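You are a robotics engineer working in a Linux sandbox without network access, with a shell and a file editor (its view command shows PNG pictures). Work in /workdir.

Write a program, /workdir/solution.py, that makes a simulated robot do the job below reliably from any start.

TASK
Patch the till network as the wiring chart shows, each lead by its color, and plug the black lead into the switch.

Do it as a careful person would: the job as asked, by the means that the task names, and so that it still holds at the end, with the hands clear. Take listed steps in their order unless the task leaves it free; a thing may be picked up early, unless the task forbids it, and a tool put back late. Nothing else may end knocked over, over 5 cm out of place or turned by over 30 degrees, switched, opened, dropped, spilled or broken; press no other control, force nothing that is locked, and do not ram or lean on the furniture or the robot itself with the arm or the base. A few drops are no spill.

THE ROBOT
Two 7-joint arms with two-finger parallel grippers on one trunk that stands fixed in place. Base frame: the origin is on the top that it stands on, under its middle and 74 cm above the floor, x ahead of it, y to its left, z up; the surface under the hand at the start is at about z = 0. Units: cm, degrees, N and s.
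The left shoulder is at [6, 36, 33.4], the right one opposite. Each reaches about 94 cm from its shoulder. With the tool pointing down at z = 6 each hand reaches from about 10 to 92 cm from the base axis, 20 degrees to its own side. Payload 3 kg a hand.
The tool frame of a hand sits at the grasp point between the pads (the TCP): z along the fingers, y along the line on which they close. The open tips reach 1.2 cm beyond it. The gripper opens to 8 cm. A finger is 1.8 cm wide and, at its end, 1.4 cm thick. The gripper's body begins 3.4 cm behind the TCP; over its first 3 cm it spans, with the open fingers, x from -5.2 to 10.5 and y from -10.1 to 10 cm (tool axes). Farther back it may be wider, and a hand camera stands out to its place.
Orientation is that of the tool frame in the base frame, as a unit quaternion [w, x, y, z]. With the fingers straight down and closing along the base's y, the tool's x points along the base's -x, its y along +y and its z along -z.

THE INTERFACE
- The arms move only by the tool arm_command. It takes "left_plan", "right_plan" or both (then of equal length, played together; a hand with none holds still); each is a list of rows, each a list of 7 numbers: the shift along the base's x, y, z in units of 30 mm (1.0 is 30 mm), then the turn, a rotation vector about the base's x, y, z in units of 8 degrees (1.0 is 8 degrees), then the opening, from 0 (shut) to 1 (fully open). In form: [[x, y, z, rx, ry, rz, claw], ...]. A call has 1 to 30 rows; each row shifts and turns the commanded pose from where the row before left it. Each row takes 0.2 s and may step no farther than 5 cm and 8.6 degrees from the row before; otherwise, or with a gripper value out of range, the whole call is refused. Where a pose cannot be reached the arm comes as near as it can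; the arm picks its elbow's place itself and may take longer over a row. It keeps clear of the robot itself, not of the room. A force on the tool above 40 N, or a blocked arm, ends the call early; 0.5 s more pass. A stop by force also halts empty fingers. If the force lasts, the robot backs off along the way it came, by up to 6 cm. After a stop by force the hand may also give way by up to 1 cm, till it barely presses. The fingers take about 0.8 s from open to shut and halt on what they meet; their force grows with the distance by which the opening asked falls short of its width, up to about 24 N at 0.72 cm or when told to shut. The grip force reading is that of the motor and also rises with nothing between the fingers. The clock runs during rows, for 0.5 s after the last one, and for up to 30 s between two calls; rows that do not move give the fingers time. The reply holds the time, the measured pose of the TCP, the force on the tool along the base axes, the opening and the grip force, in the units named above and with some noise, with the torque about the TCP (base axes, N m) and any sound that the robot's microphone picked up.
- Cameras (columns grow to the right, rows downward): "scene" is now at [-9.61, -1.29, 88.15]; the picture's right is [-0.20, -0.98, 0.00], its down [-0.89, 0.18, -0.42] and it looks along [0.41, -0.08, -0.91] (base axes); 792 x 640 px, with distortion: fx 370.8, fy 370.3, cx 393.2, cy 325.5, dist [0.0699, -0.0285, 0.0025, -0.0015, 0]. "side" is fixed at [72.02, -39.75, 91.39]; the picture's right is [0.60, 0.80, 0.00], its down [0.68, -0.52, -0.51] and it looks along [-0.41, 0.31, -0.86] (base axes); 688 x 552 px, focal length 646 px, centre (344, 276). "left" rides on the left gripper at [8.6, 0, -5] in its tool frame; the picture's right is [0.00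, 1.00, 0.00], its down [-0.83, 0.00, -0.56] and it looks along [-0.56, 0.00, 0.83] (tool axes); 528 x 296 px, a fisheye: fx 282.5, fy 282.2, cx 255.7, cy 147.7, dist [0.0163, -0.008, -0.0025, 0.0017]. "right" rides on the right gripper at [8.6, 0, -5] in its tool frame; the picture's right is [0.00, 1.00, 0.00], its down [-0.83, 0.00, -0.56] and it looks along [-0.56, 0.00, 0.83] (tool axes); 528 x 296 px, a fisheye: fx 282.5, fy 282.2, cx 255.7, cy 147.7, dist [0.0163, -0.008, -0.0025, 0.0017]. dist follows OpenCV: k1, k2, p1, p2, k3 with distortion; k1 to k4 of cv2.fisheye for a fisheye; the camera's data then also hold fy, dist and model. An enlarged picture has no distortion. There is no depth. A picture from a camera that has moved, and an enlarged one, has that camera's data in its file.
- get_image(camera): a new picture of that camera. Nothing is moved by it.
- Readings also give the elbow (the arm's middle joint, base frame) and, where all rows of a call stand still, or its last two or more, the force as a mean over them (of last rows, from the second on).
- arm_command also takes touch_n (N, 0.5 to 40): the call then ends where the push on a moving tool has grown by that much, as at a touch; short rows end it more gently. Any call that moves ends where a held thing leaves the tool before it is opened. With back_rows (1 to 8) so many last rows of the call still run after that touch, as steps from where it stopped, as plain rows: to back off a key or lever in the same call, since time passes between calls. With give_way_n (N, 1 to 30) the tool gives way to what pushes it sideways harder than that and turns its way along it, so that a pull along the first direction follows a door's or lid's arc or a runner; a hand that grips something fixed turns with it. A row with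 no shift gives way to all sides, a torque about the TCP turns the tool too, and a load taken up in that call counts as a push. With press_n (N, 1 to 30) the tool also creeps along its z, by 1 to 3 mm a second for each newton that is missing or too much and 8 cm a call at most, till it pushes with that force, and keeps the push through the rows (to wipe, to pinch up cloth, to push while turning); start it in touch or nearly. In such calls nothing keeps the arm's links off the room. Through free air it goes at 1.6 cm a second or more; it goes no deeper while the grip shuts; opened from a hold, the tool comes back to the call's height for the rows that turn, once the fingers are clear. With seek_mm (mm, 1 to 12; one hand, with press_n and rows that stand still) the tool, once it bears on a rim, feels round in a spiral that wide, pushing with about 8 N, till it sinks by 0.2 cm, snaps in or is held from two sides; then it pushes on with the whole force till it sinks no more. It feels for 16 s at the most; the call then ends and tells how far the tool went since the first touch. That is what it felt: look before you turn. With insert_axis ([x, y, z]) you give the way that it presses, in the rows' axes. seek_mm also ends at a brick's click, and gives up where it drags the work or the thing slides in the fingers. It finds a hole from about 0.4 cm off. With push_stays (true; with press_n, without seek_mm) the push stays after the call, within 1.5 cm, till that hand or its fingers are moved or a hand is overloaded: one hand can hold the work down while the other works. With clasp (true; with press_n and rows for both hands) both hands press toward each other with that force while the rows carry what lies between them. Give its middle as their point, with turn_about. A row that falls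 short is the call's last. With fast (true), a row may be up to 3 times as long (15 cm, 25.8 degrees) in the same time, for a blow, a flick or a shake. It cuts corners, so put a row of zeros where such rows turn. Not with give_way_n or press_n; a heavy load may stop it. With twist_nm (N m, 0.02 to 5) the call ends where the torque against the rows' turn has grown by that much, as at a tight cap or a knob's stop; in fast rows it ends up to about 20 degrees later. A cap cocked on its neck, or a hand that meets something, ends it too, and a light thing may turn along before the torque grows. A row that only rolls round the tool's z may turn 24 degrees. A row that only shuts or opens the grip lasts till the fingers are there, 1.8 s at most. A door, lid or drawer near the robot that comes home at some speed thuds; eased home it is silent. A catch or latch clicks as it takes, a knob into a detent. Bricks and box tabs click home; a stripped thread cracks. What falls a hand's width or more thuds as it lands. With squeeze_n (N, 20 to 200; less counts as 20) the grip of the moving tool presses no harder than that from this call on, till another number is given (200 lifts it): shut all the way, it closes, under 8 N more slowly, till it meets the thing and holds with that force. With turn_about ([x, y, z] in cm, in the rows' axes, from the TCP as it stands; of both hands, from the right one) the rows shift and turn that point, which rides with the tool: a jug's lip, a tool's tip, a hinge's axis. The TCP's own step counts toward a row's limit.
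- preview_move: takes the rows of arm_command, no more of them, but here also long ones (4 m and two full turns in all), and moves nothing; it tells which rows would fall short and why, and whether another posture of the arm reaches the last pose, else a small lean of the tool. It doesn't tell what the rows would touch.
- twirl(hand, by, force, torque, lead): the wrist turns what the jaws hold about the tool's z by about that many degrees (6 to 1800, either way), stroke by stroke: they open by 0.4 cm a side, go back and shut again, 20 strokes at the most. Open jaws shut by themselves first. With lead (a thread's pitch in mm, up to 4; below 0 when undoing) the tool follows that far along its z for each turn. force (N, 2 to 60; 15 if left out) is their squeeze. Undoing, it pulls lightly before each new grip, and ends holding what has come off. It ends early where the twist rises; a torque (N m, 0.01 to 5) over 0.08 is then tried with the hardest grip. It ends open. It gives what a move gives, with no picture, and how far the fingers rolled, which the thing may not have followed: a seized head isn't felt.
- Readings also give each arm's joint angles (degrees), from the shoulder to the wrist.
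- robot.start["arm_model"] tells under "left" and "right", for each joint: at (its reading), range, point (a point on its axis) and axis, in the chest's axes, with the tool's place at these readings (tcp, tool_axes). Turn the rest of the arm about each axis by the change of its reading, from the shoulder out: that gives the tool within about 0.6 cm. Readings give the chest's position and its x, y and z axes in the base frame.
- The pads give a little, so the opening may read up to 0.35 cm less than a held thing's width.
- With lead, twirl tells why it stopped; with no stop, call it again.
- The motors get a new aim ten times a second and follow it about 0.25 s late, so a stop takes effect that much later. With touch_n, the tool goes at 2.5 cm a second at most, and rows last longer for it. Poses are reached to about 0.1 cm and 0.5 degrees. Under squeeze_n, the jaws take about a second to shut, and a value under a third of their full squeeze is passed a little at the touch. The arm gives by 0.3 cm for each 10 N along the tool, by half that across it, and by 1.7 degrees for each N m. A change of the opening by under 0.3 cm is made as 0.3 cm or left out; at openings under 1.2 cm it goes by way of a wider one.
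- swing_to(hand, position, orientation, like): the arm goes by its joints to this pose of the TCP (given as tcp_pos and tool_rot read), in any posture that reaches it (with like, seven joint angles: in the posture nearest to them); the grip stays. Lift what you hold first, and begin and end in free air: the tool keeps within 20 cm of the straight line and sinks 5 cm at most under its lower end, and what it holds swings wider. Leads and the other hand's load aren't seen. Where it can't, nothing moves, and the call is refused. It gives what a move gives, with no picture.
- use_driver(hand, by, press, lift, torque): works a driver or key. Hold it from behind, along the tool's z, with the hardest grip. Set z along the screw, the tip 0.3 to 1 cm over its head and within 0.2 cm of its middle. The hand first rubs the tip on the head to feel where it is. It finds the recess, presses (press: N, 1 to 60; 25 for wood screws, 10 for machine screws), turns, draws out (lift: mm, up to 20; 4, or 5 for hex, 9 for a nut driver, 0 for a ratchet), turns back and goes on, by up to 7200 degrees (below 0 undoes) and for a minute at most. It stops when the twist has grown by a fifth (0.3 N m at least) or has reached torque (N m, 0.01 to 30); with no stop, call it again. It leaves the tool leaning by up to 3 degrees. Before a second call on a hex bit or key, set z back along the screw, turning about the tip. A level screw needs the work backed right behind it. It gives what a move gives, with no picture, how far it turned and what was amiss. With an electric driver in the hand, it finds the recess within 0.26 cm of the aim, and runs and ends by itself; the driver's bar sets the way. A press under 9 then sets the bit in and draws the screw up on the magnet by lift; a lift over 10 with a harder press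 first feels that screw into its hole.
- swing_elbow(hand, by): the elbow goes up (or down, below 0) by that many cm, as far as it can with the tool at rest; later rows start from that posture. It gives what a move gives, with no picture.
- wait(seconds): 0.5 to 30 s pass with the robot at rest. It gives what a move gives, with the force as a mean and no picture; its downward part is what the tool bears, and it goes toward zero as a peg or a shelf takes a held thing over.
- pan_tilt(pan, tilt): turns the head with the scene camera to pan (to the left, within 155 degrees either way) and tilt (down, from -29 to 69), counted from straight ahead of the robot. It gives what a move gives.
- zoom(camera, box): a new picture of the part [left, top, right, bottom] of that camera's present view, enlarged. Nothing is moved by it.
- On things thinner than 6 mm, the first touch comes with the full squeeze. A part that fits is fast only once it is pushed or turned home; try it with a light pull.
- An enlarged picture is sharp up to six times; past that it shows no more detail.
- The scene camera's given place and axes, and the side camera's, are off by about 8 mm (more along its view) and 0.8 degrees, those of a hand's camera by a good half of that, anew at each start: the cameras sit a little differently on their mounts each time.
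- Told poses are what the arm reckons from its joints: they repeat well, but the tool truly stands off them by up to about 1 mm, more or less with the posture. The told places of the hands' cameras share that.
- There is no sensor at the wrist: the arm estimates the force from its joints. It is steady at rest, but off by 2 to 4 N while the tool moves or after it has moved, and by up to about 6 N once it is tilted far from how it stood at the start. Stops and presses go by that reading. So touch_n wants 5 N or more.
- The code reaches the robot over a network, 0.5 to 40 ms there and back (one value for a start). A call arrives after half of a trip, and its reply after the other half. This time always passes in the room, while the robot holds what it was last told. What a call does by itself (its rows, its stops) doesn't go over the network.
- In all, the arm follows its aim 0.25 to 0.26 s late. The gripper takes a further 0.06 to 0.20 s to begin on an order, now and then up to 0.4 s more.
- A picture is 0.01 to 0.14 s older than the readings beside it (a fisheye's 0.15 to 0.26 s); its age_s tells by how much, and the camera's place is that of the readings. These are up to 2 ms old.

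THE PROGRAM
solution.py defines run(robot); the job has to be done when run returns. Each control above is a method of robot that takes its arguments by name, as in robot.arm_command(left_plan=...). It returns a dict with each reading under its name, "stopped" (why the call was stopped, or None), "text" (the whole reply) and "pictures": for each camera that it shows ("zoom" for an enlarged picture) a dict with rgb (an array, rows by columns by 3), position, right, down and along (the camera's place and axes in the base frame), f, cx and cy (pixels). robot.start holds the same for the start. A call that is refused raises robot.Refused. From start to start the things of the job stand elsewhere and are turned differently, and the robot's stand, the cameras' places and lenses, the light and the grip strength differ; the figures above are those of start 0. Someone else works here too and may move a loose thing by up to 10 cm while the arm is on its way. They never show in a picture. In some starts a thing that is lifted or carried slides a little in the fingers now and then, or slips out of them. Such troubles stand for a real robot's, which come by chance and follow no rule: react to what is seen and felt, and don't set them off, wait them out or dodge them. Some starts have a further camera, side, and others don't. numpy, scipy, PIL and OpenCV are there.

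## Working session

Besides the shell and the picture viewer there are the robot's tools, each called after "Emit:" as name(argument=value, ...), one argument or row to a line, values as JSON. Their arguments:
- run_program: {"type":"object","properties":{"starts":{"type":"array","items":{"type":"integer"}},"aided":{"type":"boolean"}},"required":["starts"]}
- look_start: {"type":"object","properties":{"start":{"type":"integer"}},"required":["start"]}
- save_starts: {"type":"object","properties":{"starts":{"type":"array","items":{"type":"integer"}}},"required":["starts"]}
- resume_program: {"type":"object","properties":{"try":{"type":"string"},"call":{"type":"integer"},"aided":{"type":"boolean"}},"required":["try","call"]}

Start 0 reads:
time_s: 0.0
left_tcp_pos: [55.49, 6.99, 31.81]
left_tool_rot: [0.0, 0.0, 1.0, 0.0]
left_contact_force: [0.0, 0.0, 0.0]
left_torque: [0.0, 0.0, 0.0]
left_gripper_width: 8.0
left_grasp_force: 0.1
left_joint angles: [26.9, 5.2, 3.6, 114.2, -0.4, 60.7, 30.6]
left_elbow: [15.59, 30.5, 64.1]
right_tcp_pos: [49.2, -48.69, 28.72]
right_tool_rot: [0.0, -0.001, 1.0, 0.0]
right_contact_force: [0.0, 0.0, 0.0]
right_torque: [0.0, 0.0, 0.0]
right_gripper_width: 8.0
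right_grasp_force: 0.0
right_joint angles: [-17.6, -13.5, 1.2, 140.7, 0.3, 52.8, -16.7]
right_elbow: [6.69, -36.01, 66.09]
chest position: [-0.01, -0.0, 33.4]
chest axes: [[1.0, 0.0, 0.0], [0.0, 1.0, 0.0], [0.0, 0.0, 1.0]]
head pan, tilt: [-11.5, 65.0]
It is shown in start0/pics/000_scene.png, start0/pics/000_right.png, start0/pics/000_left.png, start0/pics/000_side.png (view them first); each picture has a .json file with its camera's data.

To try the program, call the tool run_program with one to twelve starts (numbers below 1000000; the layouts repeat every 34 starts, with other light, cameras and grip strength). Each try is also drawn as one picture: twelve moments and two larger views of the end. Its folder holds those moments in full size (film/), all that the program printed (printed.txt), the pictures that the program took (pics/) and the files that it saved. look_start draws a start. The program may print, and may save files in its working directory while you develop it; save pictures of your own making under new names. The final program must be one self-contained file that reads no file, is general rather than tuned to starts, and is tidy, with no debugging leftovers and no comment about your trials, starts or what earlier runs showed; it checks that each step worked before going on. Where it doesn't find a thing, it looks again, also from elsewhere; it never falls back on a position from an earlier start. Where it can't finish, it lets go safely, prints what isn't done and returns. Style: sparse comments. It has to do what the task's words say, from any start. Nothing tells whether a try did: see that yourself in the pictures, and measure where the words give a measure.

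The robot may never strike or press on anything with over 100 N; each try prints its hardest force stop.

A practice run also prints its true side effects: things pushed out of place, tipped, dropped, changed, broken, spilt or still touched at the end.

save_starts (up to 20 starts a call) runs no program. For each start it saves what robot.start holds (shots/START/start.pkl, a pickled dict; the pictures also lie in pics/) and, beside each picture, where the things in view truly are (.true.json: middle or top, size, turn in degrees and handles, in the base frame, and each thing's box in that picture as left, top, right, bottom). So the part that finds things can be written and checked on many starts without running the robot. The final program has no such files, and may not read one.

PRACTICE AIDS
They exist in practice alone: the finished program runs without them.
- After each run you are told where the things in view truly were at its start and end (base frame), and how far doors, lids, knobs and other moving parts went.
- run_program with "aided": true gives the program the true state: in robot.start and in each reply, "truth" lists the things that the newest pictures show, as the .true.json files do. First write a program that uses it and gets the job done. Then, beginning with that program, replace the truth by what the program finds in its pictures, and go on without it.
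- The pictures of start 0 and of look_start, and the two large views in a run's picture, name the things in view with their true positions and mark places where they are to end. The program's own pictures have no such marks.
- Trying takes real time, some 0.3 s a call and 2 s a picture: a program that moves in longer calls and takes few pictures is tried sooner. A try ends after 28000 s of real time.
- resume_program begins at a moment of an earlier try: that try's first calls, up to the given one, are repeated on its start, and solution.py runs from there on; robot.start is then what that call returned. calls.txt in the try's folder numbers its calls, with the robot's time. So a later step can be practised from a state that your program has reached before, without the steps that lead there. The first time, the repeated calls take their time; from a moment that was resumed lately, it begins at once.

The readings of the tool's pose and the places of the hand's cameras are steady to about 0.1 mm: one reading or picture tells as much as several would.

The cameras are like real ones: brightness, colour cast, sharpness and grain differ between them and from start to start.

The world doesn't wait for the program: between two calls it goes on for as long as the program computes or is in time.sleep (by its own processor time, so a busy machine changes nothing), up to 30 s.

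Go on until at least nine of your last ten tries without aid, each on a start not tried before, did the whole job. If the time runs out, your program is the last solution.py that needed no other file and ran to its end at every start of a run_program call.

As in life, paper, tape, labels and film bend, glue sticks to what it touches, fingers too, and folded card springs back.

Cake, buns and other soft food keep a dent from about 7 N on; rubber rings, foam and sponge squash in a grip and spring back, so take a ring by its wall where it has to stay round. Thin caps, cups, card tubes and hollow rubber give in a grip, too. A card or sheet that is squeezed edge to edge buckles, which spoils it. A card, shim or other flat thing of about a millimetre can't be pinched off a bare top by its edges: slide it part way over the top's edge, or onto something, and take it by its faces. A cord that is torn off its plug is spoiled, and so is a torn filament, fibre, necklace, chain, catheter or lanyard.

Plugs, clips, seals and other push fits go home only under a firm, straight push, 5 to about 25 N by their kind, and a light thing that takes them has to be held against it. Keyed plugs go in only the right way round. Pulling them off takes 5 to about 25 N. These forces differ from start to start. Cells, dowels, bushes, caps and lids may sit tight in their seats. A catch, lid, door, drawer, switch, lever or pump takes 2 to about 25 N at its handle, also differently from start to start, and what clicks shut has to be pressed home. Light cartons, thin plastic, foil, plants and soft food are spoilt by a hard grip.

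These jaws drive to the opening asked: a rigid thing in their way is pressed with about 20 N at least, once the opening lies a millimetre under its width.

```bash
cd /workdir; ls -laR . | head -60; cat start0/pics/*.json; nproc; python3 -c "import cv2, scipy, numpy; print(cv2.__version__, scipy.__version__, numpy.__version__)"
```

```text
.:
total 16
drwxr-xr-x  4 agent agent 4096 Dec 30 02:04 .
drwxr-xr-x 22 root  root  4096 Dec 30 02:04 ..
drwxr-xr-x  2 agent agent 4096 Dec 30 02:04 pics
drwxr-xr-x  3 agent agent 4096 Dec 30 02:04 start0

./pics:
total 8
drwxr-xr-x 2 agent agent 4096 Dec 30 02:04 .
drwxr-xr-x 4 agent agent 4096 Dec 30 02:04 ..

./start0:
total 12
drwxr-xr-x 3 agent agent 4096 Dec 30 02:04 .
drwxr-xr-x 4 agent agent 4096 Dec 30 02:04 ..
drwxr-xr-x 2 agent agent 4096 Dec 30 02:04 pics

./start0/pics:
total 1736
drwxr-xr-x 2 agent agent   4096 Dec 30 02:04 .
drwxr-xr-x 3 agent agent   4096 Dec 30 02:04 ..
-rw-r--r-- 1 agent agent    268 Jan  1  1970 000_left.json
-rw-r--r-- 1 agent agent 234599 Jan  1  1970 000_left.png
-rw-r--r-- 1 agent agent    271 Jan  1  1970 000_right.json
-rw-r--r-- 1 agent agent 225739 Jan  1  1970 000_right.png
-rw-r--r-- 1 agent agent    274 Jan  1  1970 000_scene.json
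-rw-r--r-- 1 agent agent 776106 Jan  1  1970 000_scene.png
-rw-r--r-- 1 agent agent    195 Jan  1  1970 000_side.json
-rw-r--r-- 1 agent agent 505216 Jan  1  1970 000_side.png
{"position": [46.97, 6.89, 36.98], "right": [-0.0008, 1.0, -0.0005], "down": [0.8264, 0.0009, 0.5629], "along": [0.5629, 0.0001, -0.8264], "f": 282.5, "cx": 255.7, "cy": 147.7, "fy": 282.2, "dist": [0.0163, -0.008, -0.0025, 0.0017], "model": "fisheye", "age_s": 0.218}{"position": [40.54, -48.75, 33.58], "right": [-0.0021, 1.0, -0.0017], "down": [0.8261, 0.0027, 0.5635], "along": [0.5635, -0.0002, -0.8261], "f": 282.5, "cx": 255.7, "cy": 147.7, "fy": 282.2, "dist": [0.0163, -0.008, -0.0025, 0.0017], "model": "fisheye", "age_s": 0.167}{"position": [-9.61, -1.29, 88.15], "right": [-0.1994, -0.9799, 0.0], "down": [-0.888, 0.1807, -0.4229], "along": [0.4144, -0.0844, -0.9062], "f": 370.8, "cx": 393.2, "cy": 325.5, "fy": 370.3, "dist": [0.0699, -0.0285, 0.0025, -0.0015, 0], "model": "radial", "age_s": 0.036}{"position": [72.02, -39.75, 91.39], "right": [0.6045, 0.7966, 0.0], "down": [0.6835, -0.5187, -0.5135], "along": [-0.4091, 0.3104, -0.8581], "f": 646.3, "cx": 344.0, "cy": 276.0, "age_s": 0.089}2
4.12.0 1.16.1 2.3.5
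```

View /workdir/start0/pics/000_scene.png

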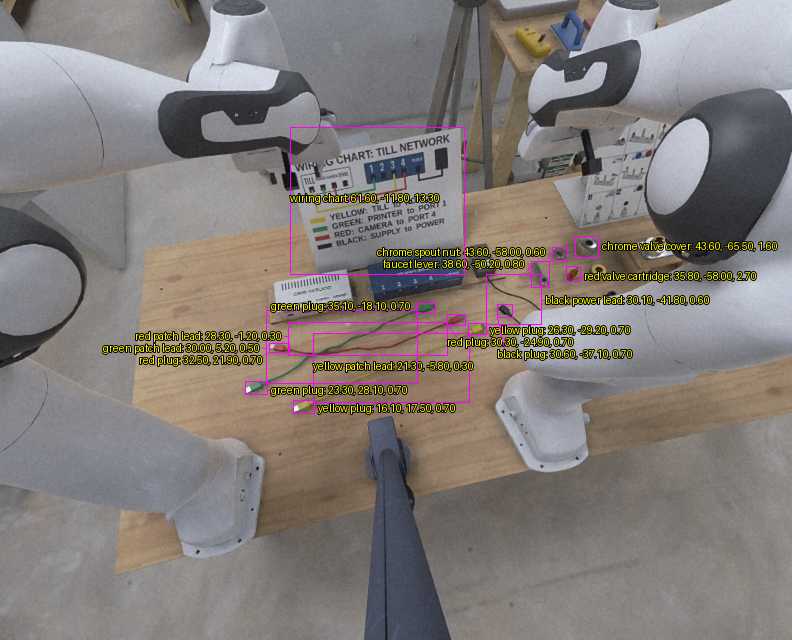

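View /workdir/start0/pics/000_side.png

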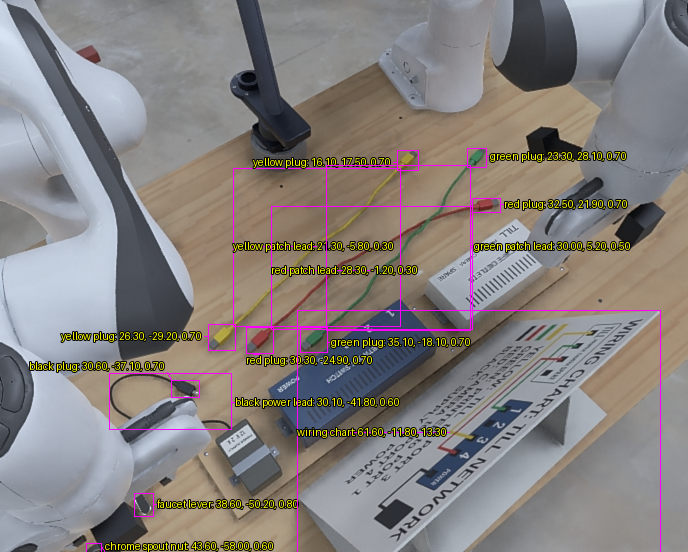

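View /workdir/start0/pics/000_left.png

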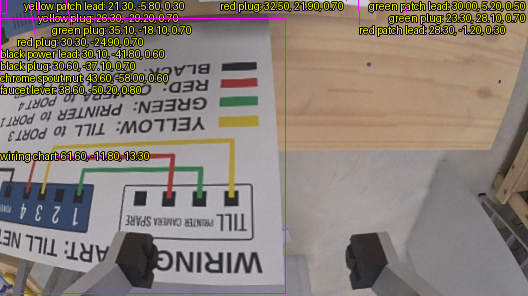

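View /workdir/start0/pics/000_right.png

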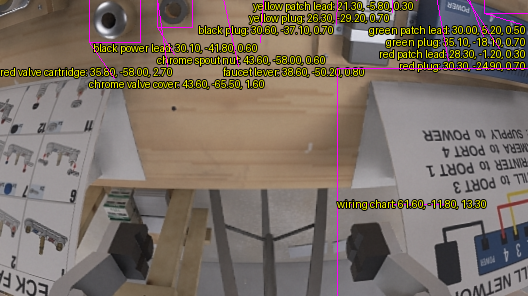

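Emit:
save_starts(
  starts=[0,1,2,3,4,5,6,7,8,9,10,11,12,13,14,15,16,17,18,19],
)

```text
shots/0: start.pkl, pics/000_scene.true.json, pics/000_right.true.json, pics/000_left.true.json, pics/000_side.true.json
shots/1: start.pkl, pics/000_scene.true.json, pics/000_right.true.json, pics/000_left.true.json, pics/000_side.true.json
shots/2: start.pkl, pics/000_scene.true.json, pics/000_right.true.json, pics/000_left.true.json, pics/000_side.true.json
shots/3: start.pkl, pics/000_scene.true.json, pics/000_right.true.json, pics/000_left.true.json, pics/000_side.true.json
shots/4: start.pkl, pics/000_scene.true.json, pics/000_right.true.json, pics/000_left.true.json, pics/000_side.true.json
shots/5: start.pkl, pics/000_scene.true.json, pics/000_right.true.json, pics/000_left.true.json, pics/000_side.true.json
shots/6: start.pkl, pics/000_scene.true.json, pics/000_right.true.json, pics/000_left.true.json, pics/000_side.true.json
shots/7: start.pkl, pics/000_scene.true.json, pics/000_right.true.json, pics/000_left.true.json, pics/000_side.true.json
shots/8: start.pkl, pics/000_scene.true.json, pics/000_right.true.json, pics/000_left.true.json, pics/000_side.true.json
shots/9: start.pkl, pics/000_scene.true.json, pics/000_right.true.json, pics/000_left.true.json, pics/000_side.true.json
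shots/10: start.pkl, pics/000_scene.true.json, pics/000_right.true.json, pics/000_left.true.json, pics/000_side.true.json
shots/11: start.pkl, pics/000_scene.true.json, pics/000_right.true.json, pics/000_left.true.json, pics/000_side.true.json
shots/12: start.pkl, pics/000_scene.true.json, pics/000_right.true.json, pics/000_left.true.json, pics/000_side.true.json
shots/13: start.pkl, pics/000_scene.true.json, pics/000_right.true.json, pics/000_left.true.json, pics/000_side.true.json
shots/14: start.pkl, pics/000_scene.true.json, pics/000_right.true.json, pics/000_left.true.json, pics/000_side.true.json
shots/15: start.pkl, pics/000_scene.true.json, pics/000_right.true.json, pics/000_left.true.json, pics/000_side.true.json
shots/16: start.pkl, pics/000_scene.true.json, pics/000_right.true.json, pics/000_left.true.json, pics/000_side.true.json
shots/17: start.pkl, pics/000_scene.true.json, pics/000_right.true.json, pics/000_left.true.json, pics/000_side.true.json
shots/18: start.pkl, pics/000_scene.true.json, pics/000_right.true.json, pics/000_left.true.json, pics/000_side.true.json
shots/19: start.pkl, pics/000_scene.true.json, pics/000_right.true.json, pics/000_left.true.json, pics/000_side.true.json
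```

```bash
cd /workdir; ls shots/0/pics shots/1/pics; cat shots/0/pics/000_scene.true.json; echo; python3 -c "
import pickle
s=pickle.load(open('shots/0/start.pkl','rb'))
for k,v in s.items():
    if k=='pictures':
        for c,p in v.items(): print(c,{a:(b if a!='rgb' else b.shape) for a,b in p.items()})
    else: print(k,':',v)
"; pip list 2>/dev/null; free -g
```

```text
shots/0/pics:
000_left.json
000_left.png
000_left.true.json
000_right.json
000_right.png
000_right.true.json
000_scene.json
000_scene.png
000_scene.true.json
000_side.json
000_side.png
000_side.true.json

shots/1/pics:
000_left.json
000_left.png
000_left.true.json
000_right.json
000_right.png
000_right.true.json
000_scene.json
000_scene.png
000_scene.true.json
000_side.json
000_side.png
000_side.true.json
{"time_s": 0.0, "things": [{"name": "yellow patch lead", "centre": [21.3, -5.8, 0.3], "corners": [[25.7, -26.3, 0.7], [16.8, 14.7, 0.7], [16.8, 14.7, 0.7], [25.7, -26.3, 0.7]], "top_z": 0.7, "box": [313, 333, 469, 402]}, {"name": "yellow plug", "centre": [16.1, 17.5, 0.7], "size": [1.5, 1.4, 3.8], "yaw": 12.0, "tilt": 90, "foot_top_z": [0.0, 1.4], "box": [293, 400, 314, 413]}, {"name": "yellow plug", "centre": [26.3, -29.2, 0.7], "size": [1.5, 1.4, 3.8], "yaw": -168.0, "tilt": 90, "foot_top_z": [0.0, 1.4], "box": [468, 323, 486, 334]}, {"name": "green patch lead", "centre": [30.0, 5.2, 0.5], "corners": [[34.8, -15.2, 0.7], [24.0, 25.3, 0.7], [24.0, 25.3, 0.7], [34.8, -15.2, 0.7]], "top_z": 0.8, "box": [266, 310, 417, 383]}, {"name": "green plug", "centre": [23.3, 28.1, 0.7], "size": [1.5, 1.4, 3.8], "yaw": 14.0, "tilt": 90, "foot_top_z": [0.0, 1.4], "box": [245, 381, 267, 394]}, {"name": "green plug", "centre": [35.1, -18.1, 0.7], "size": [1.5, 1.4, 3.8], "yaw": -174.0, "tilt": 90, "foot_top_z":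 [0.0, 1.4], "box": [417, 303, 435, 313]}, {"name": "red patch lead", "centre": [28.3, -1.2, 0.3], "corners": [[31.3, 19.2, 0.7], [31.3, 19.2, 0.7], [29.7, -22.0, 0.7], [29.7, -22.0, 0.7]], "top_z": 0.7, "box": [288, 322, 447, 355]}, {"name": "red plug", "centre": [32.5, 21.9, 0.7], "size": [1.5, 1.4, 3.8], "yaw": -24.0, "tilt": 90, "foot_top_z": [0.0, 1.4], "box": [269, 343, 289, 352]}, {"name": "red plug", "centre": [30.3, -24.9, 0.7], "size": [1.5, 1.4, 3.8], "yaw": -169.0, "tilt": 90, "foot_top_z": [0.0, 1.4], "box": [447, 314, 465, 325]}, {"name": "black power lead", "centre": [30.1, -41.8, 0.6], "corners": [[40.6, -35.5, 2.6], [40.6, -35.5, 2.6], [22.9, -43.6, 0.2], [24.6, -46.9, 0.2]], "top_z": 2.7, "box": [486, 274, 541, 324]}, {"name": "black plug", "centre": [30.6, -37.1, 0.7], "size": [1.5, 1.4, 3.4], "yaw": -62.0, "tilt": 90, "foot_top_z": [0.0, 1.4], "box": [497, 304, 512, 317]}, {"name": "chrome spout nut", "centre": [43.6, -58.0, 0.6], "size": [3.6, 3.6, 1.2], "yaw": -90.0, "tilt": 0, "foot_top_z": [0.0, 1.2], "box": [552, 247, 567, 260]}, {"name": "faucet lever", "centre": [38.6, -50.2, 0.8], "size": [7.9, 2.7, 1.6], "yaw": 0.0, "tilt": 0, "foot_top_z": [0.0, 1.6], "box": [531, 261, 549, 287]}, {"name": "wiring chart", "centre": [61.6, -11.8, 13.3], "size": [42.0, 19.3, 26.5], "yaw": -88.0, "tilt": 0, "foot_top_z": [0.0, 26.5], "box": [290, 127, 464, 274]}, {"name": "red valve cartridge", "centre": [35.8, -58.0, 2.7], "size": [2.6, 2.6, 5.4], "yaw": -70.0, "tilt": 0, "foot_top_z": [0.0, 5.4], "box": [566, 266, 580, 281]}, {"name": "chrome valve cover", "centre": [43.6, -65.5, 1.6], "size": [4.9, 4.9, 3.2], "yaw": -90.0, "tilt": 0, "foot_top_z": [0.0, 3.2], "box": [575, 236, 598, 257]}]}
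stopped : None
text : time_s: 0.0
left_tcp_pos: [55.49, 6.99, 31.81]
left_tool_rot: [0.0, 0.0, 1.0, 0.0]
left_contact_force: [0.0, 0.0, 0.0]
left_torque: [0.0, 0.0, 0.0]
left_gripper_width: 8.0
left_grasp_force: 0.1
left_joint angles: [26.9, 5.2, 3.6, 114.2, -0.4, 60.7, 30.6]
left_elbow: [15.59, 30.5, 64.1]
right_tcp_pos: [49.2, -48.69, 28.72]
right_tool_rot: [0.0, -0.001, 1.0, 0.0]
right_contact_force: [0.0, 0.0, 0.0]
right_torque: [0.0, 0.0, 0.0]
right_gripper_width: 8.0
right_grasp_force: 0.0
right_joint angles: [-17.6, -13.5, 1.2, 140.7, 0.3, 52.8, -16.7]
right_elbow: [6.69, -36.01, 66.09]
chest position: [-0.01, -0.0, 33.4]
chest axes: [[1.0, 0.0, 0.0], [0.0, 1.0, 0.0], [0.0, 0.0, 1.0]]
head pan, tilt: [-11.5, 65.0]
time_s : 0.0
left_tcp_pos : [55.49, 6.99, 31.81]
left_tool_rot : [0.0, 0.0, 1.0, 0.0]
left_contact_force : [0.0, 0.0, 0.0]
left_torque : [0.0, 0.0, 0.0]
left_gripper_width : 8.0
left_grasp_force : 0.1
left_joint angles : [26.9, 5.2, 3.6, 114.2, -0.4, 60.7, 30.6]
left_elbow : [15.59, 30.5, 64.1]
right_tcp_pos : [49.2, -48.69, 28.72]
right_tool_rot : [0.0, -0.001, 1.0, 0.0]
right_contact_force : [0.0, 0.0, 0.0]
right_torque : [0.0, 0.0, 0.0]
right_gripper_width : 8.0
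right_grasp_force : 0.0
right_joint angles : [-17.6, -13.5, 1.2, 140.7, 0.3, 52.8, -16.7]
right_elbow : [6.69, -36.01, 66.09]
chest position : [-0.01, -0.0, 33.4]
chest axes : [[1.0, 0.0, 0.0], [0.0, 1.0, 0.0], [0.0, 0.0, 1.0]]
head pan, tilt : [-11.5, 65.0]
scene {'position': array([-9.61, -1.29, 88.15]), 'right': array([-0.1994, -0.9799,  0.    ]), 'down': array([-0.888 ,  0.1807, -0.4229]), 'along': array([ 0.4144, -0.0844, -0.9062]), 'f': 370.8, 'cx': 393.2, 'cy': 325.5, 'fy': 370.3, 'dist': array([ 0.0699, -0.0285,  0.0025, -0.0015,  0.    ]), 'model': 'radial', 'age_s': 0.036, 'rgb': (640, 792, 3)}
right {'position': array([ 40.54, -48.75,  33.58]), 'right': array([-0.0021,  1.    , -0.0017]), 'down': array([0.8261, 0.0027, 0.5635]), 'along': array([ 5.635e-01, -2.000e-04, -8.261e-01]), 'f': 282.5, 'cx': 255.7, 'cy': 147.7, 'fy': 282.2, 'dist': array([ 0.0163, -0.008 , -0.0025,  0.0017]), 'model': 'fisheye', 'age_s': 0.167, 'rgb': (296, 528, 3)}
left {'position': array([46.97,  6.89, 36.98]), 'right': array([-8.e-04,  1.e+00, -5.e-04]), 'down': array([0.8264, 0.0009, 0.5629]), 'along': array([ 5.629e-01,  1.000e-04, -8.264e-01]), 'f': 282.5, 'cx': 255.7, 'cy': 147.7, 'fy': 282.2, 'dist': array([ 0.0163, -0.008 , -0.0025,  0.0017]), 'model': 'fisheye', 'age_s': 0.218, 'rgb': (296, 528, 3)}
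side {'position': array([ 72.02, -39.75,  91.39]), 'right': array([0.6045, 0.7966, 0.    ]), 'down': array([ 0.6835, -0.5187, -0.5135]), 'along': array([-0.4091,  0.3104, -0.8581]), 'f': 646.3, 'cx': 344.0, 'cy': 276.0, 'age_s': 0.089, 'rgb': (552, 688, 3)}
arm_model : {'left': {'at': [26.88, 5.17, 3.59, 114.18, -0.38, 60.68, 30.65], 'range': [[-164.0, 164.0], [-99.0, 99.0], [-164.0, 164.0], [6.0, 174.0], [-164.0, 164.0], [-33.0, 179.0], [-209.0, 119.0]], 'point': [[6.0, 36.0, 0.0], [6.0, 36.0, 0.0], [8.54, 34.71, 31.47], [15.62, 30.54, 30.73], [47.93, 11.47, 19.1], [47.93, 11.47, 19.1], [55.5, 6.99, 8.4]], 'axis': [[0.0, 0.0, -1.0], [0.4522, 0.8919, 0.0], [-0.0804, 0.0408, -0.9959], [0.5069, 0.862, -0.0056], [-0.75, 0.4443, 0.4901], [0.5097, 0.8603, 0.0002], [0.0002, -0.0003, 1.0]], 'slides': [False, False, False, False, False, False, False], 'tcp': [55.49, 6.99, -1.6], 'tool_axes': [[-1.0, 0.0, 0.0002], [0.0, 1.0, 0.0003], [-0.0002, 0.0003, -1.0]]}, 'right': {'at': [-17.61, -13.51, 1.21, 140.71, 0.32, 52.77, -16.69], 'range': [[-164.0, 164.0], [-99.0, 99.0], [-164.0, 164.0], [6.0, 174.0], [-164.0, 164.0], [-33.0, 179.0], [-209.0, 119.0]], 'point': [[6.0, -36.0, 0.0], [6.0, -36.0, 0.0], [-1.04, -33.77, 30.73], [6.66, -36.03, 32.66], [40.76, -46.17, 16.01], [40.76, -46.17, 16.01], [49.19, -48.69, 5.31]], 'axis': [[0.0, 0.0, 1.0], [0.3025, 0.9531, 0.0], [-0.2227, 0.0707, 0.9723], [0.2829, 0.9591, -0.0049], [0.7631, -0.2282, -0.6046], [0.2862, 0.9582, -0.0004], [0.0003, -0.0005, -1.0]], 'slides': [False, False, False, False, False, False, False], 'tcp': [49.2, -48.7, -4.69], 'tool_axes': [[-1.0, -0.001, -0.0003], [-0.001, 1.0, -0.0005], [0.0003, -0.0005, -1.0]]}}
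               total        used        free      shared  buff/cache   available
Mem:               3           0           3           0           0           3
Swap:              0           0           0
```

Emit:
save_starts(
  starts=[20,21,22,23,24,25,26,27,28,29,30,31,32,33],
)

```text
shots/20: start.pkl, pics/000_scene.true.json, pics/000_right.true.json, pics/000_left.true.json, pics/000_side.true.json
shots/21: start.pkl, pics/000_scene.true.json, pics/000_right.true.json, pics/000_left.true.json, pics/000_side.true.json
shots/22: start.pkl, pics/000_scene.true.json, pics/000_right.true.json, pics/000_left.true.json, pics/000_side.true.json
shots/23: start.pkl, pics/000_scene.true.json, pics/000_right.true.json, pics/000_left.true.json, pics/000_side.true.json
shots/24: start.pkl, pics/000_scene.true.json, pics/000_right.true.json, pics/000_left.true.json, pics/000_side.true.json
shots/25: start.pkl, pics/000_scene.true.json, pics/000_right.true.json, pics/000_left.true.json, pics/000_side.true.json
shots/26: start.pkl, pics/000_scene.true.json, pics/000_right.true.json, pics/000_left.true.json, pics/000_side.true.json
shots/27: start.pkl, pics/000_scene.true.json, pics/000_right.true.json, pics/000_left.true.json, pics/000_side.true.json
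shots/28: start.pkl, pics/000_scene.true.json, pics/000_right.true.json, pics/000_left.true.json, pics/000_side.true.json
shots/29: start.pkl, pics/000_scene.true.json, pics/000_right.true.json, pics/000_left.true.json, pics/000_side.true.json
shots/30: start.pkl, pics/000_scene.true.json, pics/000_right.true.json, pics/000_left.true.json, pics/000_side.true.json
shots/31: start.pkl, pics/000_scene.true.json, pics/000_right.true.json, pics/000_left.true.json, pics/000_side.true.json
shots/32: start.pkl, pics/000_scene.true.json, pics/000_right.true.json, pics/000_left.true.json, pics/000_side.true.json
shots/33: start.pkl, pics/000_scene.true.json, pics/000_right.true.json, pics/000_left.true.json, pics/000_side.true.json
```

```bash
cd /workdir; mkdir -p tmp; cat > tmp/mont.py <<'E'
import pickle, numpy as np, cv2, json, sys
ims=[]
for s in range(34):
    st=pickle.load(open(f'shots/{s}/start.pkl','rb'))
    t=json.load(open(f'shots/{s}/pics/000_scene.true.json'))
    ch=[x for x in t['things'] if x['name']=='wiring chart']
    p=st['pictures']['scene']
    print(s, list(st['pictures']), st['head pan, tilt'], np.round(p['position'],1), p['rgb'].shape, round(p['f']), st['left_tcp_pos'], st['right_tcp_pos'], [(c['centre'],c['yaw'],c['size']) for c in ch], st['chest position'])
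    im=cv2.resize(p['rgb'],(660,533))
    cv2.putText(im,str(s),(10,30),0,1,(255,0,0),2)
    ims.append(im)
for k in range(0,34,6):
    g=ims[k:k+6]
    while len(g)<6: g.append(np.zeros_like(ims[0]))
    cv2.imwrite(f'tmp/m{k//6}.png',np.vstack([np.hstack(g[:3]),np.hstack(g[3:])])[...,::-1])
E
python3 tmp/mont.py
```

```text
0 ['scene', 'right', 'left', 'side'] [-11.5, 65.0] [-9.6 -1.3 88.2] (640, 792, 3) 371 [55.49, 6.99, 31.81] [49.2, -48.69, 28.72] [([61.6, -11.8, 13.3], -88.0, [42.0, 19.3, 26.5])] [-0.01, -0.0, 33.4]
1 ['scene', 'right', 'left', 'side'] [-3.4, 63.5] [-9.3 -0.4 88.3] (640, 792, 3) 369 [50.01, 11.93, 36.53] [42.68, -29.73, 33.42] [([60.3, -0.5, 13.3], -90.0, [42.0, 19.3, 26.5])] [-0.01, -0.01, 33.4]
2 ['scene', 'right', 'left', 'side'] [-15.2, 62.0] [-9.3 -1.8 88.5] (640, 792, 3) 358 [55.16, -2.55, 30.0] [40.05, -34.48, 28.86] [([61.5, -7.6, 13.3], -91.0, [42.0, 19.3, 26.5])] [0.0, -0.0, 33.39]
3 ['scene', 'right', 'left', 'side'] [-3.3, 64.2] [-9.4 -0.4 88.2] (640, 792, 3) 350 [50.97, 20.03, 30.5] [61.28, -31.64, 26.8] [([61.4, 2.0, 13.3], -90.0, [42.0, 19.3, 26.5])] [-0.01, -0.01, 33.4]
4 ['scene', 'right', 'left', 'side'] [2.1, 68.4] [-10.    0.2  87.8] (640, 792, 3) 336 [63.55, 25.83, 31.53] [64.3, -26.84, 29.91] [([56.3, 10.6, 13.3], -90.0, [42.0, 19.3, 26.5])] [-0.01, 0.0, 33.39]
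5 ['scene', 'right', 'left', 'side'] [7.9, 65.8] [-9.7  0.9 88.1] (640, 792, 3) 325 [53.11, 15.71, 27.68] [52.74, -26.53, 30.03] [([62.1, 5.6, 13.3], -89.0, [42.0, 19.3, 26.5])] [-0.0, 0.02, 33.4]
6 ['scene', 'right', 'left', 'side'] [5.6, 64.2] [-9.4  0.7 88.2] (640, 792, 3) 390 [56.35, 26.27, 30.49] [58.42, -22.29, 28.64] [([60.9, 0.2, 13.3], -88.0, [42.0, 19.3, 26.5])] [0.0, -0.0, 33.39]
7 ['scene', 'right', 'left', 'side'] [-15.1, 64.1] [-9.6 -1.7 88.3] (640, 792, 3) 344 [55.6, -6.27, 28.12] [36.32, -47.41, 33.14] [([56.3, 3.0, 13.3], -43.0, [42.0, 19.3, 26.5])] [0.0, 0.0, 33.39]
8 ['scene', 'right', 'left', 'side'] [26.8, 62.9] [-9.9  3.1 88.4] (640, 792, 3) 362 [6.89, 77.94, 28.09] [59.81, 1.26, 30.21] [([61.6, 30.8, 13.3], -89.0, [42.0, 19.3, 26.5])] [-0.02, 0.01, 33.38]
9 ['scene', 'right', 'left', 'side'] [-0.9, 64.4] [-9.4 -0.1 88.2] (640, 792, 3) 412 [59.35, 15.88, 28.34] [53.21, -28.18, 35.24] [([55.6, -5.5, 13.3], -89.0, [42.0, 19.3, 26.5])] [0.02, -0.02, 33.4]
10 ['scene', 'right', 'left', 'side'] [4.4, 64.9] [-9.4  0.5 88. ] (640, 792, 3) 384 [58.44, 16.46, 26.66] [56.08, -33.72, 34.75] [([60.6, 4.7, 13.3], -91.0, [42.0, 19.3, 26.5])] [-0.01, 0.02, 33.4]
11 ['scene', 'right', 'left', 'side'] [-3.4, 63.8] [-9.3 -0.4 88.3] (640, 792, 3) 370 [55.66, 20.72, 33.96] [55.04, -27.82, 37.32] [([61.7, 0.5, 13.3], -89.0, [42.0, 19.3, 26.5])] [-0.0, 0.0, 33.4]
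12 ['scene', 'right', 'left', 'side'] [8.8, 66.1] [-9.7  1.  88. ] (640, 792, 3) 343 [59.76, 30.04, 33.91] [58.31, -27.13, 35.37] [([61.3, -0.5, 13.3], -88.0, [42.0, 19.3, 26.5])] [0.01, 0.01, 33.41]
13 ['scene', 'right', 'left', 'side'] [5.8, 63.7] [-9.3  0.7 88.3] (640, 792, 3) 342 [64.42, 22.96, 28.75] [47.21, -24.74, 29.72] [([61.4, 5.4, 13.3], -87.0, [42.0, 19.3, 26.5])] [-0.0, 0.02, 33.39]
14 ['scene', 'right', 'left', 'side'] [-3.1, 64.9] [-9.5 -0.4 88.2] (640, 792, 3) 325 [56.37, 13.4, 27.4] [61.73, -29.66, 34.57] [([61.1, 3.1, 13.3], -92.0, [42.0, 19.3, 26.5])] [0.02, -0.01, 33.39]
15 ['scene', 'right', 'left', 'side'] [-4.4, 64.3] [-9.4 -0.5 88.2] (640, 792, 3) 332 [49.36, 20.75, 28.33] [54.85, -23.92, 30.24] [([61.7, 6.3, 13.3], -88.0, [42.0, 19.3, 26.5])] [-0.0, -0.01, 33.4]
16 ['scene', 'right', 'left', 'side'] [18.6, 61.6] [-9.4  2.2 88.6] (640, 792, 3) 325 [47.47, 34.67, 35.27] [66.81, -16.22, 35.98] [([61.6, 12.7, 13.3], -89.0, [42.0, 19.3, 26.5])] [0.01, 0.01, 33.41]
17 ['scene', 'right', 'left', 'side'] [-6.2, 66.1] [-9.6 -0.7 88. ] (640, 792, 3) 322 [55.59, -6.46, 35.69] [37.71, -44.45, 36.26] [([60.9, -10.6, 13.3], -90.0, [42.0, 19.3, 26.5])] [-0.01, 0.0, 33.41]
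18 ['scene', 'right', 'left', 'side'] [17.0, 67.3] [-10.1   1.8  87.9] (640, 792, 3) 332 [57.59, 39.7, 27.33] [56.42, -14.81, 29.84] [([61.9, 6.5, 13.3], -89.0, [42.0, 19.3, 26.5])] [-0.01, 0.01, 33.4]
19 ['scene', 'right', 'left', 'side'] [-9.9, 64.4] [-9.5 -1.1 88.2] (640, 792, 3) 348 [51.91, 1.76, 29.9] [42.21, -52.53, 33.05] [([61.3, -7.3, 13.3], -92.0, [42.0, 19.3, 26.5])] [0.01, -0.0, 33.4]
20 ['scene', 'right', 'left', 'side'] [8.0, 65.7] [-9.6  0.9 88.1] (640, 792, 3) 342 [50.14, 14.62, 35.9] [57.08, -27.48, 28.25] [([61.3, 3.9, 13.3], -93.0, [42.0, 19.3, 26.5])] [0.01, -0.0, 33.41]
21 ['scene', 'right', 'left', 'side'] [0.6, 65.4] [-9.6  0.1 88.1] (640, 792, 3) 336 [60.06, 4.69, 31.33] [49.63, -37.43, 32.56] [([57.1, -2.6, 13.3], -89.0, [42.0, 19.3, 26.5])] [0.01, -0.0, 33.39]
22 ['scene', 'right', 'left', 'side'] [2.0, 64.7] [-9.5  0.2 88.2] (640, 792, 3) 400 [48.36, 21.8, 30.98] [60.03, -26.12, 31.31] [([60.6, -1.7, 13.3], -91.0, [42.0, 19.3, 26.5])] [0.0, 0.0, 33.41]
23 ['scene', 'right', 'left', 'side'] [1.6, 63.1] [-9.2  0.2 88.4] (640, 792, 3) 399 [50.59, 19.48, 31.01] [46.98, -20.92, 36.17] [([60.6, 6.8, 13.3], -89.0, [42.0, 19.3, 26.5])] [-0.01, 0.01, 33.41]
24 ['scene', 'right', 'left', 'side'] [-4.0, 63.7] [-9.3 -0.5 88.3] (640, 792, 3) 326 [49.46, 21.06, 36.94] [51.31, -26.37, 34.15] [([61.3, 3.3, 13.3], -87.0, [42.0, 19.3, 26.5])] [0.01, 0.01, 33.4]
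25 ['scene', 'right', 'left', 'side'] [3.7, 64.3] [-9.4  0.4 88.2] (640, 792, 3) 377 [63.95, 16.28, 31.77] [45.42, -32.5, 35.54] [([61.0, 2.2, 13.3], -92.0, [42.0, 19.3, 26.5])] [-0.01, -0.0, 33.37]
26 ['scene', 'right', 'left', 'side'] [-4.6, 66.4] [-9.7 -0.5 88. ] (640, 792, 3) 330 [51.47, 17.48, 29.09] [45.3, -30.03, 34.07] [([60.9, -6.7, 13.3], -91.0, [42.0, 19.3, 26.5])] [0.01, 0.02, 33.38]
27 ['scene', 'right', 'left', 'side'] [13.1, 65.5] [-9.7  1.5 88.1] (640, 792, 3) 400 [43.6, 53.51, 34.53] [53.03, -2.63, 32.21] [([56.7, 13.5, 13.3], -90.0, [42.0, 19.3, 26.5])] [0.01, -0.0, 33.39]
28 ['scene', 'right', 'left', 'side'] [-1.7, 65.4] [-9.6 -0.2 88.1] (640, 792, 3) 394 [64.22, 16.78, 32.49] [51.78, -38.2, 34.54] [([61.4, 2.0, 13.3], -90.0, [42.0, 19.3, 26.5])] [0.01, -0.02, 33.42]
29 ['scene', 'right', 'left', 'side'] [-2.4, 64.9] [-9.5 -0.3 88.2] (640, 792, 3) 335 [48.47, 2.19, 27.42] [44.15, -33.82, 35.14] [([61.6, -3.2, 13.3], -88.0, [42.0, 19.3, 26.5])] [0.01, -0.01, 33.39]
30 ['scene', 'right', 'left', 'side'] [10.0, 65.7] [-9.7  1.1 88.1] (640, 792, 3) 373 [59.23, 20.07, 31.32] [59.24, -24.98, 34.03] [([61.4, 5.5, 13.3], -88.0, [42.0, 19.3, 26.5])] [-0.01, 0.03, 33.4]
31 ['scene', 'right', 'left', 'side'] [-4.4, 64.6] [-9.5 -0.5 88.2] (640, 792, 3) 349 [61.21, 17.04, 28.36] [48.48, -23.59, 28.34] [([60.7, 0.2, 13.3], -89.0, [42.0, 19.3, 26.5])] [-0.0, 0.0, 33.41]
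32 ['scene', 'right', 'left', 'side'] [-1.6, 63.7] [-9.3 -0.2 88.3] (640, 792, 3) 344 [50.01, 14.77, 36.88] [47.82, -20.51, 35.29] [([60.8, -0.9, 13.3], -92.0, [42.0, 19.3, 26.5])] [-0.0, 0.01, 33.39]
33 ['scene', 'right', 'left', 'side'] [-8.0, 64.7] [-9.5 -0.9 88.2] (640, 792, 3) 373 [63.49, 9.45, 30.51] [47.99, -31.01, 26.97] [([60.4, -5.0, 13.3], -89.0, [42.0, 19.3, 26.5])] [-0.01, 0.01, 33.39]
```

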